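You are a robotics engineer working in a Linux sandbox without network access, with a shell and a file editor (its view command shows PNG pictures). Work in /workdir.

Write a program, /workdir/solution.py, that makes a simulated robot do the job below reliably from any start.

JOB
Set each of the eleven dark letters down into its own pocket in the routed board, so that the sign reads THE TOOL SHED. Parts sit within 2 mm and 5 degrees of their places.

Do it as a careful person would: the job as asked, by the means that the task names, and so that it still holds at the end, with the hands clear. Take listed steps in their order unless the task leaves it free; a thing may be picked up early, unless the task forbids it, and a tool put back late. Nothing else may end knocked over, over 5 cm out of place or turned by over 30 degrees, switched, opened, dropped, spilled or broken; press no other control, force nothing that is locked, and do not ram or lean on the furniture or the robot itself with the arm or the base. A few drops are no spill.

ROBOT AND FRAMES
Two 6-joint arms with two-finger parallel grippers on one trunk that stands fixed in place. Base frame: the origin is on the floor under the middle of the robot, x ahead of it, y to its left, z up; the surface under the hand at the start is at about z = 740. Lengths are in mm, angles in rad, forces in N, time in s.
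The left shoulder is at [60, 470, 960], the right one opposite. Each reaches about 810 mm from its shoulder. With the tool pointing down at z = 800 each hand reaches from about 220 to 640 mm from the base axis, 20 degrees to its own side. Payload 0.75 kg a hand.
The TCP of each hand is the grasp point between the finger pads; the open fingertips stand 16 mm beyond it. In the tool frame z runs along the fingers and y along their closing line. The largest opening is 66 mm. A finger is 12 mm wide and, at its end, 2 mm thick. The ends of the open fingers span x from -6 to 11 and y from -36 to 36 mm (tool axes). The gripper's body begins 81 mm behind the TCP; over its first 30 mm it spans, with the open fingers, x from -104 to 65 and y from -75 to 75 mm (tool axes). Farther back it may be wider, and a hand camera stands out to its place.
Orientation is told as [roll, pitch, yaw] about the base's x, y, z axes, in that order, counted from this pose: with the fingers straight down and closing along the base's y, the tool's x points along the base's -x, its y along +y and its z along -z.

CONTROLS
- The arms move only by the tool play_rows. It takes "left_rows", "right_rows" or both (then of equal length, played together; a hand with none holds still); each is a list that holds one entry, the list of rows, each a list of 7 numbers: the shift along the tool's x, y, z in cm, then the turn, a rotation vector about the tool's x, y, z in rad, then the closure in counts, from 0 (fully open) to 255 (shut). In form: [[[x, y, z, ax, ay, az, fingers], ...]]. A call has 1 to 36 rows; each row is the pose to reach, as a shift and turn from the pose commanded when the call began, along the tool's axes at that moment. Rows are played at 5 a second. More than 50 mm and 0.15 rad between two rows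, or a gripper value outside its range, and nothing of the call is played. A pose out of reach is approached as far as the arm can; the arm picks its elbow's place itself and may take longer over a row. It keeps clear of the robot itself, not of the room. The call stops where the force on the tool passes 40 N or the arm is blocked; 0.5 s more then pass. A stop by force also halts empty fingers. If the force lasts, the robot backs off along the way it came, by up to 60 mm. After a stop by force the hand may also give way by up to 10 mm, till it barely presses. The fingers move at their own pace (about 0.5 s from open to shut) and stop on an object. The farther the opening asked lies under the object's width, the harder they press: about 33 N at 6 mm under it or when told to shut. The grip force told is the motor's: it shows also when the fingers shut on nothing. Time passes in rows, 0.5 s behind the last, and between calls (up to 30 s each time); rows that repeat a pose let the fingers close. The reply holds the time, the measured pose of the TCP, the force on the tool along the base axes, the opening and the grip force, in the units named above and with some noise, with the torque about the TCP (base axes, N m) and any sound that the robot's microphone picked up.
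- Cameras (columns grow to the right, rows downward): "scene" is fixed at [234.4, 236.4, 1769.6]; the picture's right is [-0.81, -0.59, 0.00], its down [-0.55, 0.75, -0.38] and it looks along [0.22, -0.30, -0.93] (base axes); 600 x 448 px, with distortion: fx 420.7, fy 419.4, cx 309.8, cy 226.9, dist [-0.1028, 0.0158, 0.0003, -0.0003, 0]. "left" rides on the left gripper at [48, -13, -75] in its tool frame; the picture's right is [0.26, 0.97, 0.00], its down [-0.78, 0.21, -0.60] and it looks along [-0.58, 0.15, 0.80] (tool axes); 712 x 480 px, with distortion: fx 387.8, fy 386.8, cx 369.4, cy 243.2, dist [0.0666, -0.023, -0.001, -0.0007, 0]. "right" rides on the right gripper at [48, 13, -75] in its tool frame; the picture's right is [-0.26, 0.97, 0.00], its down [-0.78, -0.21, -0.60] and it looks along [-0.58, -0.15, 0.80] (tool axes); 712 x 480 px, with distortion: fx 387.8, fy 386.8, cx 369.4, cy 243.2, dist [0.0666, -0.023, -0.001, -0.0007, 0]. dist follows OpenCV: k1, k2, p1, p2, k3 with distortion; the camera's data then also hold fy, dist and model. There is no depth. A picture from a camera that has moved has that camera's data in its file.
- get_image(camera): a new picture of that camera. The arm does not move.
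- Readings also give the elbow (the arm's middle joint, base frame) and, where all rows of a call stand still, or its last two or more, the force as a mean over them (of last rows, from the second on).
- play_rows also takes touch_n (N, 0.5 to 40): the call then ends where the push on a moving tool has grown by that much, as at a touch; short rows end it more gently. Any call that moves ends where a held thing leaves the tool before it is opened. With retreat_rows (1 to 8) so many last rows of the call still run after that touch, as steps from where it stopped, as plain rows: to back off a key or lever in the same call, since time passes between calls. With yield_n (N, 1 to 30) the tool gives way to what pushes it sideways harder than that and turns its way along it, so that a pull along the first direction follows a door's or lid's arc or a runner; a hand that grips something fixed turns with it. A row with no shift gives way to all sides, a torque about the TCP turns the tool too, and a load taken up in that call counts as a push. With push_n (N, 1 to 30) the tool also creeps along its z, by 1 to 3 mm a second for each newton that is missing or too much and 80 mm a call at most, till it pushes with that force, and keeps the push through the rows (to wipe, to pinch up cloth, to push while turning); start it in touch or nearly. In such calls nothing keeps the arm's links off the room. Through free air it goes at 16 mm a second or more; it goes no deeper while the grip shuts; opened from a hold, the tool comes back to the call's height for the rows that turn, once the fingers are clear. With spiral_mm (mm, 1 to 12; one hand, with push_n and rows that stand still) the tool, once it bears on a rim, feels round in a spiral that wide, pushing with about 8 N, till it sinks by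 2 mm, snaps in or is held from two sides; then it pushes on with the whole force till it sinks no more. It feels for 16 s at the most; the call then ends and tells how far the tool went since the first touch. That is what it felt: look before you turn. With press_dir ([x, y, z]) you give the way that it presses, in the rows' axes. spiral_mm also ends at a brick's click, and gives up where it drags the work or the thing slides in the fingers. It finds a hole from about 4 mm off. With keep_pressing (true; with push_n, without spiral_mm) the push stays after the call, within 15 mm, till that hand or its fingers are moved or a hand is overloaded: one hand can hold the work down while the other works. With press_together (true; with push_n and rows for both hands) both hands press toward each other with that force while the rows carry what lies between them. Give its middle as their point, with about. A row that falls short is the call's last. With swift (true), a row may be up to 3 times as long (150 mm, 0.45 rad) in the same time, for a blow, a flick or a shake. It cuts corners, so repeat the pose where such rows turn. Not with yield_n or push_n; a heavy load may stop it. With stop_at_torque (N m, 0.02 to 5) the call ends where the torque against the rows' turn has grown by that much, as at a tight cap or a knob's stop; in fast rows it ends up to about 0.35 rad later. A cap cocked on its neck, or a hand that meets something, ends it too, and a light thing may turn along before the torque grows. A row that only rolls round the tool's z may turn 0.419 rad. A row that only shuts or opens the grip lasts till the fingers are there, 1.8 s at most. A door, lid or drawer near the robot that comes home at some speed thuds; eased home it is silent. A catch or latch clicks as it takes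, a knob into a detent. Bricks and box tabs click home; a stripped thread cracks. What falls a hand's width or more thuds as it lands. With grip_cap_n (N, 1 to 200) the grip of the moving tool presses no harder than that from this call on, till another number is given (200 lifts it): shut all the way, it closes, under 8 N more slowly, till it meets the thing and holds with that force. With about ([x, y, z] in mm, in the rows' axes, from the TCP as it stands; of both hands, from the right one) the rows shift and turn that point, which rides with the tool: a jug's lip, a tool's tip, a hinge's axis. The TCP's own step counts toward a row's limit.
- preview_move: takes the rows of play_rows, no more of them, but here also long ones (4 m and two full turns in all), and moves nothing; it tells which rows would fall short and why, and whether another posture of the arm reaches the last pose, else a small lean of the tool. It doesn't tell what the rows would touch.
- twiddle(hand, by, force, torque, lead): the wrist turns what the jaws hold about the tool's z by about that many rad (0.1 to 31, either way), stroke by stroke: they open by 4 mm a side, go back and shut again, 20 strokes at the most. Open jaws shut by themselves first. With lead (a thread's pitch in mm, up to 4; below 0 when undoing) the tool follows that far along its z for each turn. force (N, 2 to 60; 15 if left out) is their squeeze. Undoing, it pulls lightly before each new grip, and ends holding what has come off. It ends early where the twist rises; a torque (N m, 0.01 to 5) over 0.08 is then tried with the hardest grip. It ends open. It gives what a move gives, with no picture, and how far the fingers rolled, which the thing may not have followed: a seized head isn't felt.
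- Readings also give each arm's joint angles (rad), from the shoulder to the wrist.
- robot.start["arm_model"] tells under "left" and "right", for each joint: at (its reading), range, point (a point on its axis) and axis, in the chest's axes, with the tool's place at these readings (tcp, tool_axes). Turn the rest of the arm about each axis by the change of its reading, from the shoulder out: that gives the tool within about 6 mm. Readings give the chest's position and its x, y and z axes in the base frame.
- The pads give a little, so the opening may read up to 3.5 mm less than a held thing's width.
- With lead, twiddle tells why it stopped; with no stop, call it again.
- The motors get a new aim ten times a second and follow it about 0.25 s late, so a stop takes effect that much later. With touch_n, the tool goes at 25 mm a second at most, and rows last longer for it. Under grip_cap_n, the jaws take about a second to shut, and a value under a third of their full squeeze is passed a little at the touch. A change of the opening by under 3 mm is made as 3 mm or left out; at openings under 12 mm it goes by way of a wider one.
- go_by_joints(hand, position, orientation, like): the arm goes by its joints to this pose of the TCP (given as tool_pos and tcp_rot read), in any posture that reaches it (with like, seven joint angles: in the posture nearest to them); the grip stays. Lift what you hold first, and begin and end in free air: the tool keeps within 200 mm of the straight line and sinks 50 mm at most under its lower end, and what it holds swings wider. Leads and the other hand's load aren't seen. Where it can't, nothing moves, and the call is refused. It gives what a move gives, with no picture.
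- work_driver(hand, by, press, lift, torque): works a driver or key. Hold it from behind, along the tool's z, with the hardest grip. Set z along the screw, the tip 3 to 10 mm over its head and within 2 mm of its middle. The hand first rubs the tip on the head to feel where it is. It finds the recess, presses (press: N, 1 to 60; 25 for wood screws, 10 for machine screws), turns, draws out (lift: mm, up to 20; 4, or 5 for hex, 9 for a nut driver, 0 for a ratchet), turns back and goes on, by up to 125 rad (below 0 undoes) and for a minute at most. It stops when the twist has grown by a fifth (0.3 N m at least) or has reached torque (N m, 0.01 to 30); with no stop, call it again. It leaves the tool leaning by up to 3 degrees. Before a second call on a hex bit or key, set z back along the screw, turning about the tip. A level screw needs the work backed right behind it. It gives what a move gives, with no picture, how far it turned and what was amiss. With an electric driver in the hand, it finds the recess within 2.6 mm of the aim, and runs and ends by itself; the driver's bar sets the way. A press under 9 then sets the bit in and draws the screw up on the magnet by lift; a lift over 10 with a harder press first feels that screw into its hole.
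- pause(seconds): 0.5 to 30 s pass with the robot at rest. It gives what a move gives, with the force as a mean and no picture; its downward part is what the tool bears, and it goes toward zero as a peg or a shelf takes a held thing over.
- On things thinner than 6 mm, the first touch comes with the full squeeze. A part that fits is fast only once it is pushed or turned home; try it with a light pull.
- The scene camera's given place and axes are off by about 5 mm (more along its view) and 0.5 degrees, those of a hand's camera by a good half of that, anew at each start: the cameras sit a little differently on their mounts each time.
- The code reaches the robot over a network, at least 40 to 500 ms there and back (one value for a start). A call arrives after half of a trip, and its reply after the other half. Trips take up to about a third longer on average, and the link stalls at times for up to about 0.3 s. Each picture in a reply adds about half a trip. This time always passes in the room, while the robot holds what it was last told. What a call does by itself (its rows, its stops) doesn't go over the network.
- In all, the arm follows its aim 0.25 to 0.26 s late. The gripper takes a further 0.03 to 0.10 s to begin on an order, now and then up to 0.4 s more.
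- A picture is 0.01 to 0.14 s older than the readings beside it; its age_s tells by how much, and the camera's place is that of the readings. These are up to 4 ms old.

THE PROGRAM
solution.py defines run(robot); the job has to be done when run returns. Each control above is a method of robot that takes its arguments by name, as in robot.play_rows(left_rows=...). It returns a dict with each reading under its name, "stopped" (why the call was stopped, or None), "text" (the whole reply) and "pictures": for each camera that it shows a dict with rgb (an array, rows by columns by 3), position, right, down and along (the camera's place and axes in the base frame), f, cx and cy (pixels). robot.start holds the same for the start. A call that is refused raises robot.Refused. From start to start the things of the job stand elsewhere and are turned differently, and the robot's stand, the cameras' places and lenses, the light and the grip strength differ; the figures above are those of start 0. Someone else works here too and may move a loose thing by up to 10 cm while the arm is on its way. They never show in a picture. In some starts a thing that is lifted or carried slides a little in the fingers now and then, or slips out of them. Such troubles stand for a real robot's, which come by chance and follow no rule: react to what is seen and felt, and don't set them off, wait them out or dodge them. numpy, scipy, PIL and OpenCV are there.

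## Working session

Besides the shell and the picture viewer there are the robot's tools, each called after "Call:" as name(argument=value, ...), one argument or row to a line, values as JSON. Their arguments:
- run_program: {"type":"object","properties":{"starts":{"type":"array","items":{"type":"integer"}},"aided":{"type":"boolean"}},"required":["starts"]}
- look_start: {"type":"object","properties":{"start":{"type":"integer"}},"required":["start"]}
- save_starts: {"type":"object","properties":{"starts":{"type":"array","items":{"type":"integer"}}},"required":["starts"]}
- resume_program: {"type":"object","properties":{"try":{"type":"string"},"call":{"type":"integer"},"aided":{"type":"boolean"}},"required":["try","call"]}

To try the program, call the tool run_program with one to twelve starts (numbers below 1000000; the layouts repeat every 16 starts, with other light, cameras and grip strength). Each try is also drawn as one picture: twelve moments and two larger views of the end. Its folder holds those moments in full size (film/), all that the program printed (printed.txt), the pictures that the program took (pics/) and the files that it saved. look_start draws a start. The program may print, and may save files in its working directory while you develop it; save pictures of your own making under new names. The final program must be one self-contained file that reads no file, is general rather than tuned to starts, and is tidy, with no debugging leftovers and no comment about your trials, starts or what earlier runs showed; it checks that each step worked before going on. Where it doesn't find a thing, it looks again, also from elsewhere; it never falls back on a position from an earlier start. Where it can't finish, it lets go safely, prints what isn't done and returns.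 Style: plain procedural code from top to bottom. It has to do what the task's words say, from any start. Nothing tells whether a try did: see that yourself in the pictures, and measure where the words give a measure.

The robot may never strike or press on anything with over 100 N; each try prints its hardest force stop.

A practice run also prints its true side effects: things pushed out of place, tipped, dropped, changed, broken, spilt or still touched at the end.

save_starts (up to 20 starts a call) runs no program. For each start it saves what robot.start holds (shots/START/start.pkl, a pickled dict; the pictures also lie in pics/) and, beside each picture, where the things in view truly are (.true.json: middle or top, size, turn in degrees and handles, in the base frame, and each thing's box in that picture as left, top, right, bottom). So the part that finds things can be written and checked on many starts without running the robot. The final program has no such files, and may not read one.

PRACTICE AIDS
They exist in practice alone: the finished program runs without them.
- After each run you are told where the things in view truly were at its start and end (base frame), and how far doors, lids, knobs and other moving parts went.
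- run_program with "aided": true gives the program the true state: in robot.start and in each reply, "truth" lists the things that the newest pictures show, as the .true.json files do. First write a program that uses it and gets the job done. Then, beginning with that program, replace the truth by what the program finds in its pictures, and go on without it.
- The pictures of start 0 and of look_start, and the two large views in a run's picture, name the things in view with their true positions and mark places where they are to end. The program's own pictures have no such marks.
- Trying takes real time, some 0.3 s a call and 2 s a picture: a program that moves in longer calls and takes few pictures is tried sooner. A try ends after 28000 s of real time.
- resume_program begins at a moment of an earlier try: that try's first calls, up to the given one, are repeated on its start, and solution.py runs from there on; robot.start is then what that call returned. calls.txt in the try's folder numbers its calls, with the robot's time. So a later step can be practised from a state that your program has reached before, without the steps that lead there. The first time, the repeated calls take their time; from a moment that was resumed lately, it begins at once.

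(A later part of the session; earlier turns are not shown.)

```bash
cd /workdir && ls && wc -l src/*.py && cat src/a_geom.py src/b_cam.py
```

```text
__pycache__
dev
pics
runs
shots
solution.py
src
start0
  122 src/a_geom.py
  120 src/b_cam.py
   68 src/c_board.py
   91 src/d_arm.py
   58 src/e_fingers.py
  187 src/f_letters.py
  121 src/g_motion.py
  211 src/h_plan.py
  124 src/i_travel.py
  189 src/j_find.py
  219 src/k_handle.py
   85 src/z_main.py
 1595 total
"""Sets eleven letters into the pockets of a routed board, so that it reads THE TOOL SHED.

Poses are 4 x 4 matrices in the base frame; lengths are in mm.
"""
import itertools

import cv2
import numpy as np
from scipy.ndimage import map_coordinates
from scipy.spatial.transform import Rotation

# ---------------------------------------------------------------- the things of the job

TABLE_Z = 740.0
THICK = 18.0            # of the letters and of the board
POCKET_DEPTH = 6.0
PLAY = 0.4              # between a letter and the wall of its pocket

# Outlines about a letter's middle, with the material to the left of each edge.
OUTLINES = {
    "T": [[(-4.5, -23), (4.5, -23), (4.5, 14), (16, 14), (16, 23), (-16, 23), (-16, 14), (-4.5, 14)]],
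    "H": [[(-16, -23), (-7, -23), (-7, -4.5), (7, -4.5), (7, -23), (16, -23), (16, 23), (7, 23),
           (7, 4.5), (-7, 4.5), (-7, 23), (-16, 23)]],
    "E": [[(-16, -23), (16, -23), (16, -14), (-7, -14), (-7, -4.5), (10, -4.5), (10, 4.5), (-7, 4.5),
           (-7, 14), (16, 14), (16, 23), (-16, 23)]],
    "L": [[(-16, -23), (16, -23), (16, -14), (-7, -14), (-7, 23), (-16, 23)]],
    "S": [[(-16, -23), (9, -23), (16, -16), (16, -2.5), (9, 4.5), (-7, 4.5), (-7, 14), (16, 14), (16, 23),
           (-9, 23), (-16, 16), (-16, 2.5), (-9, -4.5), (7, -4.5), (7, -14), (-16, -14)]],
    "O": [[(-8, -23), (8, -23), (16, -15), (16, 15), (8, 23), (-8, 23), (-16, 15), (-16, -15)],
          [(-7, -11), (-7, 11), (-4, 14), (4, 14), (7, 11), (7, -11), (4, -14), (-4, -14)]],
    "D": [[(-16, -23), (5, -23), (16, -12), (16, 12), (5, 23), (-16, 23)],
          [(-7, 14), (1, 14), (7, 8), (7, -8), (1, -14), (-7, -14)]],
}
HALF_TURN_ALIKE = "HOS"

# The pockets in reading order, about the middle of the board's top.
POCKETS = [("T", -143, 36), ("H", -99, 36), ("E", -55, 36),
           ("T", 11, 36), ("O", 55, 36), ("O", 99, 36), ("L", 143, 36),
           ("S", -66, -36), ("H", -22, -36), ("E", 22, -36), ("D", 66, -36)]
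BOARD_RIM = [(-178, -90), (178, -90), (190, -78), (190, 78), (178, 90), (-178, 90), (-190, 78), (-190, -78)]
DIAMONDS = [[(x - 22, -36), (x, -44), (x + 22, -36), (x, -28)] for x in (-118, 118)]
BRACKETS = [[(u * x, v * y) for x, y in ((156, 88), (176, 88), (188, 76), (188, 56), (209, 56), (209, 109), (156, 109))]
            for u in (-1, 1) for v in (-1, 1)]
BORDER = (178.5, 78.5)  # half sizes of the printed border line, which is 2 mm wide


# ---------------------------------------------------------------- poses

def turn(vector):
    return cv2.Rodrigues(np.asarray(vector, float))[0]


def turn_of(R):
    return Rotation.from_matrix(R).as_rotvec()


def frame(p=(0, 0, 0), R=np.eye(3)):
    T = np.eye(4)
    T[:3, :3], T[:3, 3] = R, p
    return T


def flat(x, y, z, yaw):
    return frame((x, y, z), turn((0, 0, yaw)))


def inverse(T):
    return frame(-T[:3, :3].T @ T[:3, 3], T[:3, :3].T)


def carry(T, points):
    return np.asarray(points, float) @ T[:3, :3].T + T[:3, 3]


def moved(T, step):
    """T shifted by step[:3] and turned about its own origin by step[3:], in the base's axes."""
    return frame(T[:3, 3] + step[:3], turn(step[3:]) @ T[:3, :3])


def raised(T, height):
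    return frame(T[:3, 3] + (0, 0, height), T[:3, :3])


def step_between(A, B):
    return np.concatenate([B[:3, 3] - A[:3, 3], turn_of(B[:3, :3] @ A[:3, :3].T)])


def yaw_of(T):
    return np.arctan2(T[1, 0], T[0, 0])


def tilt_of(T):
    return np.arccos(np.clip(T[2, 2], -1, 1))


def unit(v):
    return v / np.maximum(np.linalg.norm(v, axis=-1, keepdims=True), 1e-9)


def sides_of(loops):
    """Starts and ends of all edges of some closed outlines."""
    loops = [np.array(loop, float) for loop in loops]
    return np.vstack(loops), np.vstack([np.roll(loop, -1, 0) for loop in loops])


def points_along(starts, ends, spacing, margin):
    """Points spread over straight edges, each with its edge's direction and number."""
    points, ways, numbers = [], [], []
    for number, (a, b) in enumerate(zip(starts, ends)):
        length = np.linalg.norm(b - a)
        count = max(1, int(round((length - 2 * margin) / spacing)))
        for s in margin + (np.arange(count) + 0.5) * (length - 2 * margin) / count:
            points.append(a + (b - a) * s / length)
            ways.append((b - a) / length)
            numbers.append(number)
    return np.array(points), np.array(ways), np.array(numbers)


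def at_height(points, z):
    return np.column_stack([points, np.full(len(points), float(z))])


# ---------------------------------------------------------------- cameras and edge fitting

def camera_pose(picture):
    u, _, vt = np.linalg.svd(np.array([picture["right"], picture["down"], picture["along"]], float).T)
    return frame(picture["position"], u @ vt)


def make_view(picture, pose):
    """A picture with its lens, its pose and the mask of the pixels that show the room."""
    rgb = np.asarray(picture["rgb"], np.float32)
    return {"pose": pose, "rgb": rgb,
            "focal": np.array([picture["f"], picture.get("fy", picture["f"])], float),
            "centre": np.array([picture["cx"], picture["cy"]], float),
            "dist": np.array(picture.get("dist", np.zeros(5)), float),
            "grey": cv2.GaussianBlur(rgb[..., :2].mean(2), (0, 0), 0.7),
            "free": np.ones(rgb.shape[:2], np.uint8)}


def project(view, points):
    q = (np.asarray(points, float) - view["pose"][:3, 3]) @ view["pose"][:3, :3]
    depth = np.maximum(q[..., 2], 1.0)
    x, y = q[..., 0] / depth, q[..., 1] / depth
    k1, k2, p1, p2, k3 = view["dist"]
    r2 = np.minimum(x * x + y * y, 2.0)
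    gain = 1 + r2 * (k1 + r2 * (k2 + r2 * k3))
    bent = np.stack([x * gain + 2 * p1 * x * y + p2 * (r2 + 2 * x * x),
                     y * gain + p1 * (r2 + 2 * y * y) + 2 * p2 * x * y], -1)
    return np.where(q[..., 2:] > 1.0, bent * view["focal"] + view["centre"], -1e4)


def on_plane(view, pixel, z):
    """Where the ray through a pixel meets a level plane, or None."""
    lens = np.array([[view["focal"][0], 0, view["centre"][0]], [0, view["focal"][1], view["centre"][1]], [0, 0, 1]])
    x, y = cv2.undistortPoints(np.array([[pixel]], float), lens, view["dist"]).ravel()
    ray = view["pose"][:3, :3] @ (x, y, 1)
    if ray[2] > -0.05:
        return None
    return view["pose"][:3, 3] + ray * (z - view["pose"][2, 3]) / ray[2]


def sample(image, pixels):
    return map_coordinates(image, [pixels[..., 1], pixels[..., 0]], order=1, mode="nearest")


def within(mask, pixels):
    """Which pixels lie inside the picture and on the mask."""
    x, y = np.rint(pixels[..., 0]).astype(int), np.rint(pixels[..., 1]).astype(int)
    inside = (x >= 1) & (y >= 1) & (x < mask.shape[1] - 1) & (y < mask.shape[0] - 1)
    return inside & (mask[np.clip(y, 0, mask.shape[0] - 1), np.clip(x, 0, mask.shape[1] - 1)] > 0)


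def paint_hull(mask, pixels, value):
    corners = np.rint(np.clip(pixels, -5000, 5000) * 8).astype(np.int32)
    cv2.fillConvexPoly(mask, cv2.convexHull(corners), value, shift=3)


def edge_geometry(view, points, ways, pivot):
    """Pixels of edge points, the normals there (to the right of the edge, seen from the camera),
    and how far the edges move along them for a step of the thing about the pivot."""
    pixels = project(view, points)
    slope = np.stack([project(view, points + 0.05 * axis) - pixels for axis in np.eye(3)], -1) / 0.05
    along = unit(np.einsum("nij,nj->ni", slope, ways))
    normals = np.column_stack([-along[:, 1], along[:, 0]])
    pull = np.einsum("ni,nij->nj", normals, slope)
    return pixels, normals, np.hstack([pull, np.cross(points - pivot, pull)])


def best_peaks(strength, offsets, reach):
    """The offset and height of the best peak in each row, with a liking for near ones."""
    inner = strength[:, 1:-1]
    peaks = (inner >= strength[:, :-2]) & (inner > strength[:, 2:])
    liking = np.where(peaks, inner, 0) * np.exp(-0.5 * (offsets[1:-1] / reach) ** 2)
    rows, at = np.arange(len(strength)), liking.argmax(1) + 1
    before, top, after = strength[rows, at - 1], strength[rows, at], strength[rows, at + 1]
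    fine = np.clip(0.5 * (before - after) / np.minimum(before - 2 * top + after, -1e-9), -1, 1)
    return offsets[at] + fine * (offsets[1] - offsets[0]), np.where(liking.max(1) > 0, top, 0)


def find_bright_edges(view, pixels, normals, reach):
    """Offsets to edges that get brighter along their normals, and weights for them."""
    offsets = np.arange(-reach - 1.5, reach + 1.51, 0.5)
    profile = sample(view["grey"], pixels[:, None] + offsets[:, None] * normals[:, None])
    rise = (profile[:, 4:] - profile[:, :-4]) / (profile.max(1, keepdims=True) + 10)
    found, height = best_peaks(rise, offsets[2:-2], reach)
    return found, np.clip((height - 0.06) / 0.1, 0, 1)


def robust_step(rows, offsets, weights, scale, stiffness, strayed):
    """The step that brings edges to where they were found; a spring holds it near the first guess."""
    step = np.zeros(rows.shape[1])
    for sharpness in (0.3, 0.6, 1, 1, 1):
        w = weights / (1 + (sharpness * (offsets - rows @ step) / scale) ** 2) ** 2 / scale ** 2
        step = np.linalg.solve((rows.T * w) @ rows + stiffness, rows.T @ (w * offsets) - stiffness @ strayed)
    return step


def fit_edges(view, pose, edges_at, finder, reaches, stiffness, mask):
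    """Moves a thing's pose till its edges lie on those of the picture.

    Returns the pose, the share of the edge points that found their edge, and their number.
    """
    first, share, count = pose, 0.0, 0
    for reach in reaches:
        points, ways = edges_at(pose)
        pixels, normals, rows = edge_geometry(view, carry(pose, points), ways @ pose[:3, :3].T, pose[:3, 3])
        seen = within(mask, pixels + reach * normals) & within(mask, pixels - reach * normals)
        count = int(seen.sum())
        if count < 10:
            return pose, 0.0, count
        offsets, weights = finder(view, pixels[seen], normals[seen], reach)
        step = robust_step(rows[seen], offsets, weights, 0.35 * reach, stiffness, step_between(first, pose))
        pose = moved(pose, step)
        share = float(np.mean(weights * np.exp(-0.5 * ((offsets - rows[seen] @ step) / 0.7) ** 2)))
    return pose, share, count


def springs(shift, angle):
    return np.diag(1 / np.concatenate([np.broadcast_to(shift, 3), np.radians(np.broadcast_to(angle, 3))]) ** 2)
```

```bash
cd /workdir && cat src/c_board.py src/d_arm.py src/e_fingers.py
```

```text
# ---------------------------------------------------------------- seeing the board

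def board_edges():
    """Edge points of the board's top, with the darker side to their left."""
    loops = [np.array(loop) + (x, y) for kind, x, y in POCKETS for loop in OUTLINES[kind]]
    points, ways, _ = points_along(*sides_of(loops), 2.5, 1.2)
    parts = [(points + PLAY * np.column_stack([ways[:, 1], -ways[:, 0]]), ways),
             points_along(*sides_of(DIAMONDS), 2.5, 3)[:2],
             points_along(*sides_of([BOARD_RIM[::-1]]), 6, 3)[:2]]
    for grown, order in ((1, 1), (-1, -1)):
        loop = np.array([(-1, -1), (1, -1), (1, 1), (-1, 1)])[::order] * (np.array(BORDER) + grown)
        parts.append(points_along(*sides_of([loop]), 6, 14)[:2])
    return tuple(at_height(np.vstack(part), 0) for part in zip(*parts))


BOARD_EDGES = board_edges()


def band_pass(image, mask, cell):
    def blurred(width):
        return (cv2.GaussianBlur(image * mask, (0, 0), width / cell)
                / (cv2.GaussianBlur(mask, (0, 0), width / cell) + 1e-3))
    return (blurred(2.0) - blurred(9.0)) * mask


def board_pattern(cell):
    """The board's light and dark as a plan, with so many mm to a pixel."""
    half = np.array([204, 104]) // cell
    plan = np.zeros(2 * half[::-1] + 1, np.uint8)

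    def fill(loops, value):
        corners = [np.rint((np.array(loop) / cell + half) * 8).astype(np.int32) for loop in loops]
        cv2.fillPoly(plan, corners, value, cv2.LINE_AA, 3)

    fill([BOARD_RIM], 255)
    fill(DIAMONDS, 0)
    for kind, x, y in POCKETS:
        fill([np.array(loop) + (x, y) for loop in OUTLINES[kind]], 0)
    return band_pass(plan.astype(np.float32), np.ones(plan.shape, np.float32), cell), half


def search_board(view, guess, reach, turns, cell=2):
    """The level pose within reach of a guess at which the board's plan matches best, and how well."""
    pattern, half = board_pattern(cell)
    extra = int(reach // cell)
    u, v = np.meshgrid(*[np.arange(-h - extra, h + extra + 1) * float(cell) for h in half])
    grid = np.stack([u, v, 0 * u], -1)
    light = np.log(view["grey"] + 15)
    best, best_pose = -1.0, guess
    for angle in turns:
        pose = guess @ flat(0, 0, 0, angle)
        pixels = project(view, carry(pose, grid))
        mask = within(view["free"], pixels).astype(np.float32)
        plan = band_pass(cv2.remap(light, pixels.astype(np.float32), None, cv2.INTER_LINEAR), mask, cell)
        plan = np.clip(plan, -0.4, 0.4)
        match = cv2.matchTemplate(plan, pattern, cv2.TM_CCORR)
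        wanted = cv2.matchTemplate(mask, pattern ** 2, cv2.TM_CCORR) + 0.03 * (pattern ** 2).sum()
        present = cv2.matchTemplate(plan ** 2, np.ones_like(pattern), cv2.TM_CCORR) + 1.0
        _, score, _, (i, j) = cv2.minMaxLoc(match / np.sqrt(wanted * present))
        if score > best:
            best, best_pose = score, pose @ frame(((i - extra) * cell, (j - extra) * cell, 0))
    return best_pose, best


def fit_board(view, guess, mask, reaches):
    return fit_edges(view, guess, lambda pose: BOARD_EDGES, find_bright_edges, reaches, springs(10, 3), mask)


# ---------------------------------------------------------------- the arms' geometry

SHOULDERS = {"left": np.array([60.0, 470.0, 960.0]), "right": np.array([60.0, -470.0, 960.0])}
UPPER_ARM, UPPER_ARM_BEND, FOREARM, HAND = 305.85, 0.196, 300.0, 199.8
JOINT_LOW = np.array([-2.0, -1.7, 0.30, -2.9, 0.25, -2.9])
JOINT_HIGH = np.array([2.0, 1.22, 3.0, 2.9, 2.1, 2.9])
FINGERS_DOWN = np.diag([-1.0, 1.0, -1.0])
TIP = np.array([2.6, 0.0, 16.0])    # the point between the fingertips, in the tool's frame
FULL_GAP = 66.0

# How far the joints' zeros, the arm's base and the tool may lie from where they are read.
ERROR_SPREAD = np.array([0.015, 0.006, 0.008, 0.04, 0.03, 0.05] + [15] * 3 + [0.006, 0.006, 0.03]
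                        + [1] * 3 + [0.005] * 3)


def about_y(angle):
    c, s = np.cos(angle), np.sin(angle)
    return np.array([[c, 0, s], [0, 1, 0], [-s, 0, c]])


def about_z(angle):
    c, s = np.cos(angle), np.sin(angle)
    return np.array([[c, -s, 0], [s, c, 0], [0, 0, 1]])


def tool_of(side, q):
    """The tool's pose by the six joint angles."""
    swing = about_z(q[0])
    fore = swing @ about_y(q[1] + q[2])
    R = fore @ about_z(q[3]) @ about_y(q[4]) @ about_z(q[5])
    elbow = SHOULDERS[side] + UPPER_ARM * swing @ about_y(q[1] + UPPER_ARM_BEND)[:, 2]
    return frame(elbow + FOREARM * fore[:, 2] + HAND * R[:, 2], R)


def joints_of(side, T):
    """The joint angles for a pose of the tool, elbow up; out of reach the arm is stretched."""
    wrist = T[:3, 3] - HAND * T[:3, 2] - SHOULDERS[side]
    bend = np.arccos(np.clip((wrist @ wrist - UPPER_ARM ** 2 - FOREARM ** 2) / (2 * UPPER_ARM * FOREARM), -1, 1))
    swing = np.arctan2(wrist[1], wrist[0])
    lift = (np.arctan2(np.hypot(wrist[0], wrist[1]), wrist[2]) - UPPER_ARM_BEND
            - np.arctan2(FOREARM * np.sin(bend), UPPER_ARM + FOREARM * np.cos(bend)))
    M = (about_z(swing) @ about_y(lift + bend + UPPER_ARM_BEND)).T @ T[:3, :3]
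    return np.array([swing, lift, bend + UPPER_ARM_BEND, np.arctan2(M[1, 2], M[0, 2]),
                     np.arccos(np.clip(M[2, 2], -1, 1)), np.arctan2(M[2, 1], -M[2, 0])])


def read_tool(reading, side):
    R = Rotation.from_euler("xyz", reading[side + "_tcp_rot"]).as_matrix() @ FINGERS_DOWN
    return frame(reading[side + "_tool_pos"], R)


def mounting_errors(errors):
    middle = np.array([450.0, 0.0, TABLE_Z])
    base = frame(middle + errors[6:9], turn(errors[9:12])) @ frame(-middle)
    return base, frame(errors[12:15], turn(errors[15:18]))


def true_tool(side, q, errors):
    """Where the tool truly is when the joints read q."""
    base, tool = mounting_errors(errors)
    return base @ tool_of(side, q + errors[:6]) @ tool


def joints_for(arm, T):
    """What the joints read when the tool truly is at T."""
    base, tool = mounting_errors(arm["errors"])
    return joints_of(arm["side"], inverse(base) @ T @ inverse(tool)) - arm["errors"][:6]


def reach_margin(arm, T):
    q = joints_for(arm, T)
    return min((q - JOINT_LOW).min(), (JOINT_HIGH - q).min())


def learn_errors(arm, q, seen_tool, spread):
    """Adds a sighting of the tool's true pose to the arm's calibration, and fits that anew."""
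    arm["sightings"].append((q, seen_tool, spread * np.array([1, 1, 1, 0.004, 0.004, 0.004])))
    errors = arm["errors"]
    for _ in range(2):
        normal, pull = np.diag(ERROR_SPREAD ** -2.0), -errors / ERROR_SPREAD ** 2
        for joints, seen, sigma in arm["sightings"]:
            now = true_tool(arm["side"], joints, errors)
            rows = np.array([step_between(now, true_tool(arm["side"], joints, errors + nudge))
                             for nudge in np.eye(18) * 1e-4]) / 1e-4 / sigma
            miss = step_between(now, seen) / sigma
            weight = 1 / (1 + miss @ miss / 200) if len(arm["sightings"]) > 6 else 1
            normal, pull = normal + weight * rows @ rows.T, pull + weight * rows @ miss
        errors = errors + np.linalg.solve(normal, pull)
    arm["errors"] = errors


# ---------------------------------------------------------------- seeing the fingers

# A finger in the tool's frame, with y counted outward from its tip's inner face.
FINGER_HULLS = [np.array([(-2.3, 0, 16), (7.5, 0, 16), (7.5, 2.1, 16), (-26.2, 6.6, -50), (-26.2, 32, -50),
                          (19, 26.6, -40), (22, 5.6, -40), (15, 6.6, -58)]),
                np.array([(30, 6, -46), (30, 45, -46), (36, 7, -56), (36, 45, -56), (0, 6, -50), (0, 45, -50)])]
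FINGER_EDGES = (np.array([(-22.6, 5.6, -40), (-2.3, 0, 16), (7.5, 2.1, 16)]),
                np.array([(-2.3, 0, 16), (7.5, 0, 16), (13.8, 15.7, -15)]))


def on_finger(points, sign, gap):
    return (points + (0, gap / 2, 0)) * (1, sign, 1)


def finger_mask(view, mount, gap, margin):
    """The pixels that the fingers leave free."""
    mask = np.ones(view["free"].shape, np.uint8)
    for sign in (-1, 1):
        for hull in FINGER_HULLS:
            paint_hull(mask, project(dict(view, pose=mount), on_finger(hull, sign, gap)), 0)
    return cv2.erode(mask, np.ones((2 * margin + 1,) * 2, np.uint8))


def finger_edges(gap):
    """Points on the fingers' outlines as the camera sees them, with the finger to their left."""
    points, ways, _ = points_along(*FINGER_EDGES, 1.5, 1.0)
    return (np.vstack([on_finger(points, sign, gap) for sign in (-1, 1)]),
            np.vstack([ways * (1, sign, 1) * -sign for sign in (-1, 1)]))


def fit_mount(views, gaps, mount):
    """The camera's pose in the tool's frame, from pictures of the fingers before a light ground.

    Returns it with the share of the fingers' outline that was found.
    """
    views, edges = [dict(view, pose=mount) for view in views], [finger_edges(gap) for gap in gaps]
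    steps = np.arange(-10, 10.1, 1.25)
    shifts = np.stack(np.meshgrid(steps, steps, steps * 1.4), -1).reshape(-1, 3)
    score = 0
    for view, (points, ways) in zip(views, edges):
        normals = edge_geometry(view, points, ways, TIP)[1]
        pixels, light = project(view, points + shifts[:, None]), np.log(view["grey"] + 10)
        contrast = sample(light, pixels + 5 * normals) - sample(light, pixels - 5 * normals)
        score = score + np.clip(contrast, -0.8, 0.8).mean(1)
    tool, share = frame(TIP + shifts[score.argmax()]), 0.0
    for reach in (8, 6, 4, 3, 2, 2):
        parts = []
        for view, (points, ways) in zip(views, edges):
            pixels, normals, rows = edge_geometry(view, carry(tool, points - TIP), ways @ tool[:3, :3].T, tool[:3, 3])
            seen = within(np.ones_like(view["free"]), pixels)
            parts.append((rows[seen], *find_bright_edges(view, pixels[seen], normals[seen], reach)))
        rows, offsets, weights = (np.concatenate(part) for part in zip(*parts))
        step = robust_step(rows, offsets, weights, 0.35 * reach, springs(5, 0.1), step_between(frame(TIP), tool))
        tool = moved(tool, step)
        share = float(np.mean(weights * (np.abs(offsets - rows @ step) < 1)))
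    return inverse(tool @ frame(-TIP)) @ mount, share
```

```bash
cd /workdir && cat src/f_letters.py src/g_motion.py
```

```text
# ---------------------------------------------------------------- seeing the letters

def letter_model(kind):
    """A letter's outline edges, and points on all edges of the solid."""
    starts, ends = sides_of(OUTLINES[kind])
    points, ways, _ = points_along(starts, ends, 2.0, 0.8)
    befores = np.vstack([np.roll(loop, 1, 0) for loop in OUTLINES[kind]])
    corner_ways = unit(unit(ends - starts) + unit(starts - befores))
    heights = np.linspace(-6.5, 6.5, 6)
    outward = np.vstack([ways, ways] + [corner_ways] * len(heights))[:, ::-1] * (1, -1)
    return {"starts": starts, "ends": ends, "outward": outward,
            "points": np.vstack([at_height(points, THICK / 2), at_height(points, -THICK / 2)]
                                + [at_height(starts, z) for z in heights]),
            "ways": np.vstack([at_height(ways, 0)] * 2 + [np.tile((0, 0, 1.0), (len(starts) * len(heights), 1))]),
            "corners": np.vstack([at_height(starts, THICK / 2), at_height(starts, -THICK / 2)])}


MODELS = {kind: letter_model(kind) for kind in OUTLINES}


def cross2(a, b):
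    return a[..., 0] * b[..., 1] - a[..., 1] * b[..., 0]


def visible_edges(view, kind, pose):
    """The points on a letter's edges that the letter itself doesn't hide."""
    model = MODELS[kind]
    points = model["points"]
    rays = carry(inverse(pose), view["pose"][:3, 3]) - points
    walls = (model["ends"] - model["starts"])[None]
    to_wall = model["starts"][None] - (points[:, :2] + 0.05 * model["outward"])[:, None]
    slant = cross2(rays[:, None], walls) + 1e-9
    on_ray, on_wall = cross2(to_wall, walls) / slant, cross2(to_wall, rays[:, None]) / slant
    height = points[:, 2:] + on_ray * rays[:, 2:]
    hidden = ((on_ray > 0) & (on_wall >= 0) & (on_wall <= 1) & (np.abs(height) < THICK / 2)).any(1)
    return points[~hidden], model["ways"][~hidden]


def paint_letter(mask, kind, pixels, value=1):
    """Paints a letter's silhouette from the pixels of its corners."""
    corners = np.rint(np.clip(pixels, -5000, 5000) * 8).astype(np.int32).reshape(2, -1, 2)
    loops = np.split(corners, np.cumsum([len(loop) for loop in OUTLINES[kind]])[:-1], 1)
    cv2.fillPoly(mask, [np.ascontiguousarray(loop[0]) for loop in loops], value, shift=3)
    for top, bottom in loops:
        for wall in np.stack([top, np.roll(top, -1, 0), np.roll(bottom, -1, 0), bottom], 1):
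            cv2.fillConvexPoly(mask, wall, value, shift=3)


def silhouette(view, kind, pose):
    mask = np.zeros_like(view["free"])
    pixels = project(view, carry(pose, MODELS[kind]["corners"]))
    if pixels.min() > -5000:
        paint_letter(mask, kind, pixels)
    return mask


def grown(mask, margin):
    return cv2.dilate(mask, cv2.getStructuringElement(cv2.MORPH_ELLIPSE, (2 * margin + 1,) * 2))


def find_colour_edges(view, pixels, normals, reach):
    """Offsets to edges of any kind in brightness or colour, and weights for them."""
    if "tints" not in view:
        r, g, b = np.moveaxis(cv2.GaussianBlur(view["rgb"], (0, 0), 0.8), 2, 0)
        view["tints"] = [(r + g + b) / 3, 1.2 * (r - g), 1.2 * (g - b)]
    offsets = np.arange(-reach - 1.5, reach + 1.51, 0.5)
    across = pixels[:, None] + offsets[:, None] * normals[:, None]
    spots = across + np.array([-1.5, 0, 1.5])[:, None, None, None] * (normals[:, ::-1] * (1, -1))[:, None]
    profile = np.array([sample(tint, spots).mean(0) for tint in view["tints"]])
    change = np.linalg.norm(profile[..., 4:] - profile[..., :-4], axis=0) / (profile[0].mean(1, keepdims=True) + 15)
    found, height = best_peaks(change, offsets[2:-2], reach)
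    return found, np.clip((height - 0.035) / 0.06, 0, 1)


def fit_letter(view, kind, guess, reaches, stiffness, mask, lowest=-THICK):
    """Fits a letter by its edges, down to a height in its own frame."""
    def edges_at(pose):
        points, ways = visible_edges(view, kind, pose)
        return points[points[:, 2] > lowest], ways[points[:, 2] > lowest]
    return fit_edges(view, guess, edges_at, find_colour_edges, reaches, stiffness, mask)


def hues(view):
    light = np.log(cv2.GaussianBlur(view["rgb"], (0, 0), 1.5) + 4)
    return np.stack([light[..., 0] - light[..., 1], light[..., 1] - light[..., 2], light[..., 1]], -1)


def letter_likeness(view, table_hue):
    """From -1 for table or board to 1 for a letter, which is less yellow; 0 on the fingers."""
    red, yellow, light = np.moveaxis(hues(view) - table_hue, 2, 0)
    matt, glossy = red - 0.4 * yellow - 0.007 * light - 0.047, red - yellow - 0.06
    evidence = np.maximum(matt, glossy) / 0.025 - 20 * np.clip(light - 0.15, 0, 1)
    return (np.clip(evidence, -1, 1) * view["free"]).astype(np.float32)


def pixels_per_mm(view, point):
    return view["focal"][0] / max(20.0, (point - view["pose"][:3, 3]) @ view["pose"][:3, 2])


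def match_silhouettes(view, likeness, spot, floor, shapes, reach):
    """Poses at which the silhouettes of the shapes cover most letter pixels near a spot on a level floor.

    A shape is a kind of letter with the attitude that it rests in.
    """
    zoom = 1.0 / pixels_per_mm(view, spot)
    middle, half = project(view, spot), 42
    size = 2 * (half + reach) + 1
    warp = np.column_stack([np.eye(2) * zoom, half + reach - zoom * middle])
    patch = cv2.warpAffine(cv2.GaussianBlur(likeness, (0, 0), 0.4 / zoom), warp, (size, size))
    matches = []
    for kind, attitude in shapes:
        corners = MODELS[kind]["corners"] @ attitude.T
        z = floor - corners[:, 2].min()
        centre = on_plane(view, middle, z)
        if centre is None:
            continue
        alike = kind in HALF_TURN_ALIKE and abs(attitude[2, 2]) > 0.9
        yaws = np.radians(np.arange(0, 180 if alike else 360, 10))
        scores, places = [], []
        for yaw in yaws:
            stamp = np.zeros((2 * half + 1,) * 2, np.float32)
            paint_letter(stamp, kind, (project(view, corners @ about_z(yaw).T + centre) - middle) * zoom + half)
            _, score, _, place = cv2.minMaxLoc(cv2.matchTemplate(patch, stamp, cv2.TM_CCORR))
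            scores.append(score)
            places.append(on_plane(view, middle + (np.array(place) - reach) / zoom, z))
        for i, score in enumerate(scores):
            if score >= max(scores[i - 1], scores[(i + 1) % len(scores)]) and places[i] is not None:
                matches.append((score, kind, frame(places[i], about_z(yaws[i]) @ attitude)))
    return sorted(matches, key=lambda match: -match[0])


def judge_letter(view, likeness, kind, guess, stiffness):
    """Fits a letter near a guess and tells how well it explains the picture."""
    scale = pixels_per_mm(view, guess[:3, 3])
    reaches = [max(2.0, round(scale * mm)) for mm in (3, 2.2, 1.5, 1, 0.7, 0.5)]
    mask = view["free"] & (likeness != 0)
    pose, share, count = fit_letter(view, kind, guess, reaches, stiffness, mask)
    inside = silhouette(view, kind, pose)
    rim = (grown(inside, int(3 * scale) + 2) > grown(inside, 1)) & (mask > 0)
    covered = likeness[(inside & mask) > 0]
    outline = project(view, carry(pose, MODELS[kind]["points"]))
    fill = covered.mean() if len(covered) else -1.0
    spill = np.clip(likeness[rim], 0, 1).mean() if rim.any() else 1.0
    return {"kind": kind, "pose": pose, "edges": share, "fill": fill, "scale": scale,
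            "seen": float(within(mask, outline).mean()), "score": share + 0.5 * fill - spill}


RESTING = springs((8, 8, 0.4), (0.2, 0.2, 10))
FACE_UP = [(kind, np.eye(3)) for kind in OUTLINES]


def identify(view, likeness, spot, floor, shapes, reach):
    """The letter that best explains the picture near a spot, with its lead over other readings."""
    matches = match_silhouettes(view, likeness, spot, floor, shapes, reach)
    matches = [match for match in matches[:14] if match[0] > max(60, 0.7 * matches[0][0])]
    fits = sorted((judge_letter(view, likeness, kind, pose, RESTING) for _, kind, pose in matches),
                  key=lambda fit: -fit["score"])
    if not fits:
        return None
    rivals = [fit["score"] for fit in fits if fit["kind"] != fits[0]["kind"]
              or misfit(fit["kind"], fit["pose"], fits[0]["pose"])[1] > np.radians(20)]
    return dict(fits[0], lead=fits[0]["score"] - max(rivals + [0.0]))


def symmetries(kind):
    """The turns that leave a letter looking the same."""
    turns = [np.eye(3)]
    if kind in HALF_TURN_ALIKE:
        turns.append(np.diag([-1.0, -1.0, 1.0]))
    if kind in "THO":
        turns.append(np.diag([-1.0, 1.0, -1.0]))
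    if kind in "EDHO":
        turns.append(np.diag([1.0, -1.0, -1.0]))
    return [frame(R=R) for R in turns]


def nearest_alike(kind, pose, goal):
    """Of the poses in which a letter looks the same, the one nearest to a goal."""
    return min((pose @ same for same in symmetries(kind)), key=lambda alike: np.linalg.norm(step_between(alike, goal)[3:]))


def misfit(kind, pose, goal):
    """How far a letter is from a pose, in mm and in rad."""
    step = step_between(nearest_alike(kind, pose, goal), goal)
    return np.linalg.norm(step[:3]), np.linalg.norm(step[3:])


# ---------------------------------------------------------------- moving an arm

def sag(q):
    """How far their weight pulls the joints beyond their aims."""
    swing = about_z(q[0])
    fore = swing @ about_y(q[1] + q[2])
    fingers = tool_of("left", q)[:3, 2]
    upper, lower, hand = np.sin(q[1] + UPPER_ARM_BEND), np.sin(q[1] + q[2]), fingers @ swing[:, 0]
    torque = np.cross(fingers, (0, 0, -1))
    return 1e-3 * np.array([0, 11.5 * upper + 14 * lower + 4 * hand, 7 * lower + 2 * hand,
                            9.5 * torque @ fore[:, 2], 6.8 * torque @ (fore @ about_z(q[3]))[:, 1], 0])


def friction(q):
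    """How far an aim has to lead a joint before that moves."""
    return 1e-3 * np.array([2.5, 8 + 13 * abs(np.sin(q[1] + UPPER_ARM_BEND)), 8, 2.5, 4, 4.5])


def take_reading(arm, reply):
    side = arm["side"]
    arm["q"] = joints_of(side, read_tool(reply, side))
    arm["gap"] = reply[side + "_finger_gap"]
    arm["force"] = np.array(reply[side + "_ft_force"], float)


def new_arm(start, side):
    arm = {"side": side, "out": 1 if side == "left" else -1, "errors": np.zeros(18), "sightings": [],
           "mount": inverse(read_tool(start, side)) @ camera_pose(start["pictures"][side]),
           "bias": np.zeros(6), "closure": 0, "held": None, "table_hue": None, "viewpoints": []}
    take_reading(arm, start)
    return arm


def tool_now(arm):
    return true_tool(arm["side"], arm["q"], arm["errors"])


def go_by_joints(robot, arm, aim):
    """Goes to joint aims in free air. Afterwards the commanded pose is known again."""
    T = tool_of(arm["side"], aim)
    angles = Rotation.from_matrix(T[:3, :3] @ FINGERS_DOWN).as_euler("xyz")
    like = np.insert(aim * ([-1, 1, 1, -1, 1, -1] if arm["side"] == "left" else 1), 2, 0)
    reply = robot.go_by_joints(hand=arm["side"], position=T[:3, 3].tolist(), orientation=angles.tolist(),
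                               like=like.tolist())
    take_reading(arm, reply)
    arm["aim"] = aim


def play(robot, arm, aims, **options):
    """Plays joint aims as rows; returns why the robot stopped early, or None."""
    side, path = arm["side"], [arm["aim"]]
    for aim in aims:
        step = step_between(tool_of(side, path[-1]), tool_of(side, aim))
        count = 1 + int(max(np.linalg.norm(step[:3]) / 45, np.linalg.norm(step[3:]) / 0.14))
        path.extend(np.linspace(path[-1], aim, count + 1)[1:])
    for first in range(1, len(path), 36):
        back = inverse(tool_of(side, arm["aim"]))
        steps = [back @ tool_of(side, aim) for aim in path[first:first + 36]]
        rows = [[*(step[:3, 3] / 10).tolist(), *turn_of(step[:3, :3]).tolist(), arm["closure"]] for step in steps]
        reply = robot.play_rows(**{side + "_rows": [rows]}, **options)
        take_reading(arm, reply)
        if reply["stopped"]:
            arm["aim"] = arm["q"]
            return reply["stopped"]
        arm["aim"] = path[first + len(rows) - 1]
    return None


def follow(robot, arm, path):
    """Leads the joints along a path, against their sag and their friction."""
    way = np.clip((arm["aim"] - arm["q"] + sag(arm["q"]) - arm["bias"]) / friction(arm["q"]), -1, 1)
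    start, aims = arm["q"], []
    for before, q in zip([start] + list(path), path):
        way = np.clip(way + (q - before) / (0.001, 0.0005, 0.003, 0.002, 0.002, 0.002), -1, 1)
        aims.append(q - sag(q) + friction(q) * way + arm["bias"])
    stopped = play(robot, arm, aims)
    if not stopped:
        miss = np.clip(path[-1] - arm["q"], -0.012, 0.012)
        arm["bias"] = np.clip(0.9 * arm["bias"] + miss * (0.4, 0.6, 0.3, 0.3, 0.3, 0.3), -0.02, 0.02)
    return stopped


def straight_path(arm, start, goal, pace):
    """Joint angles along a straight way of the tool, with so many mm to a row."""
    step = step_between(start, goal)
    count = 1 + int(max(np.linalg.norm(step[:3]) / pace, np.linalg.norm(step[3:]) / 0.1))
    return [joints_for(arm, moved(start, step * k / count)) for k in range(1, count + 1)]


def go_straight(robot, arm, goal, pace):
    return follow(robot, arm, straight_path(arm, tool_now(arm), goal, pace))


def settle(robot, arm, goal, slack, tries):
    """Corrects till the tool is within a slack (mm along x, y and z, and rad) of a goal."""
    for _ in range(tries):
        miss = step_between(tool_now(arm), goal)
        if (np.abs(miss[:3]) < slack[:3]).all() and (np.abs(miss[3:]) < slack[3:]).all():
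            return True
        if go_straight(robot, arm, goal, 5):
            return False
    return False


def closure_for(gap):
    return int(np.clip(round(255 * (1 - gap / FULL_GAP)), 0, 255))


def set_gap(robot, arm, gap):
    arm["closure"] = closure_for(gap)
    play(robot, arm, [arm["aim"]] * 2)


def look(robot, arm):
    """A view from the hand's camera, placed by the arm's calibration."""
    picture = robot.get_image(camera=arm["side"])["pictures"][arm["side"]]
    view = make_view(picture, tool_now(arm) @ arm["mount"])
    view["free"] = finger_mask(view, arm["mount"], arm["gap"], 4)
    return view
```

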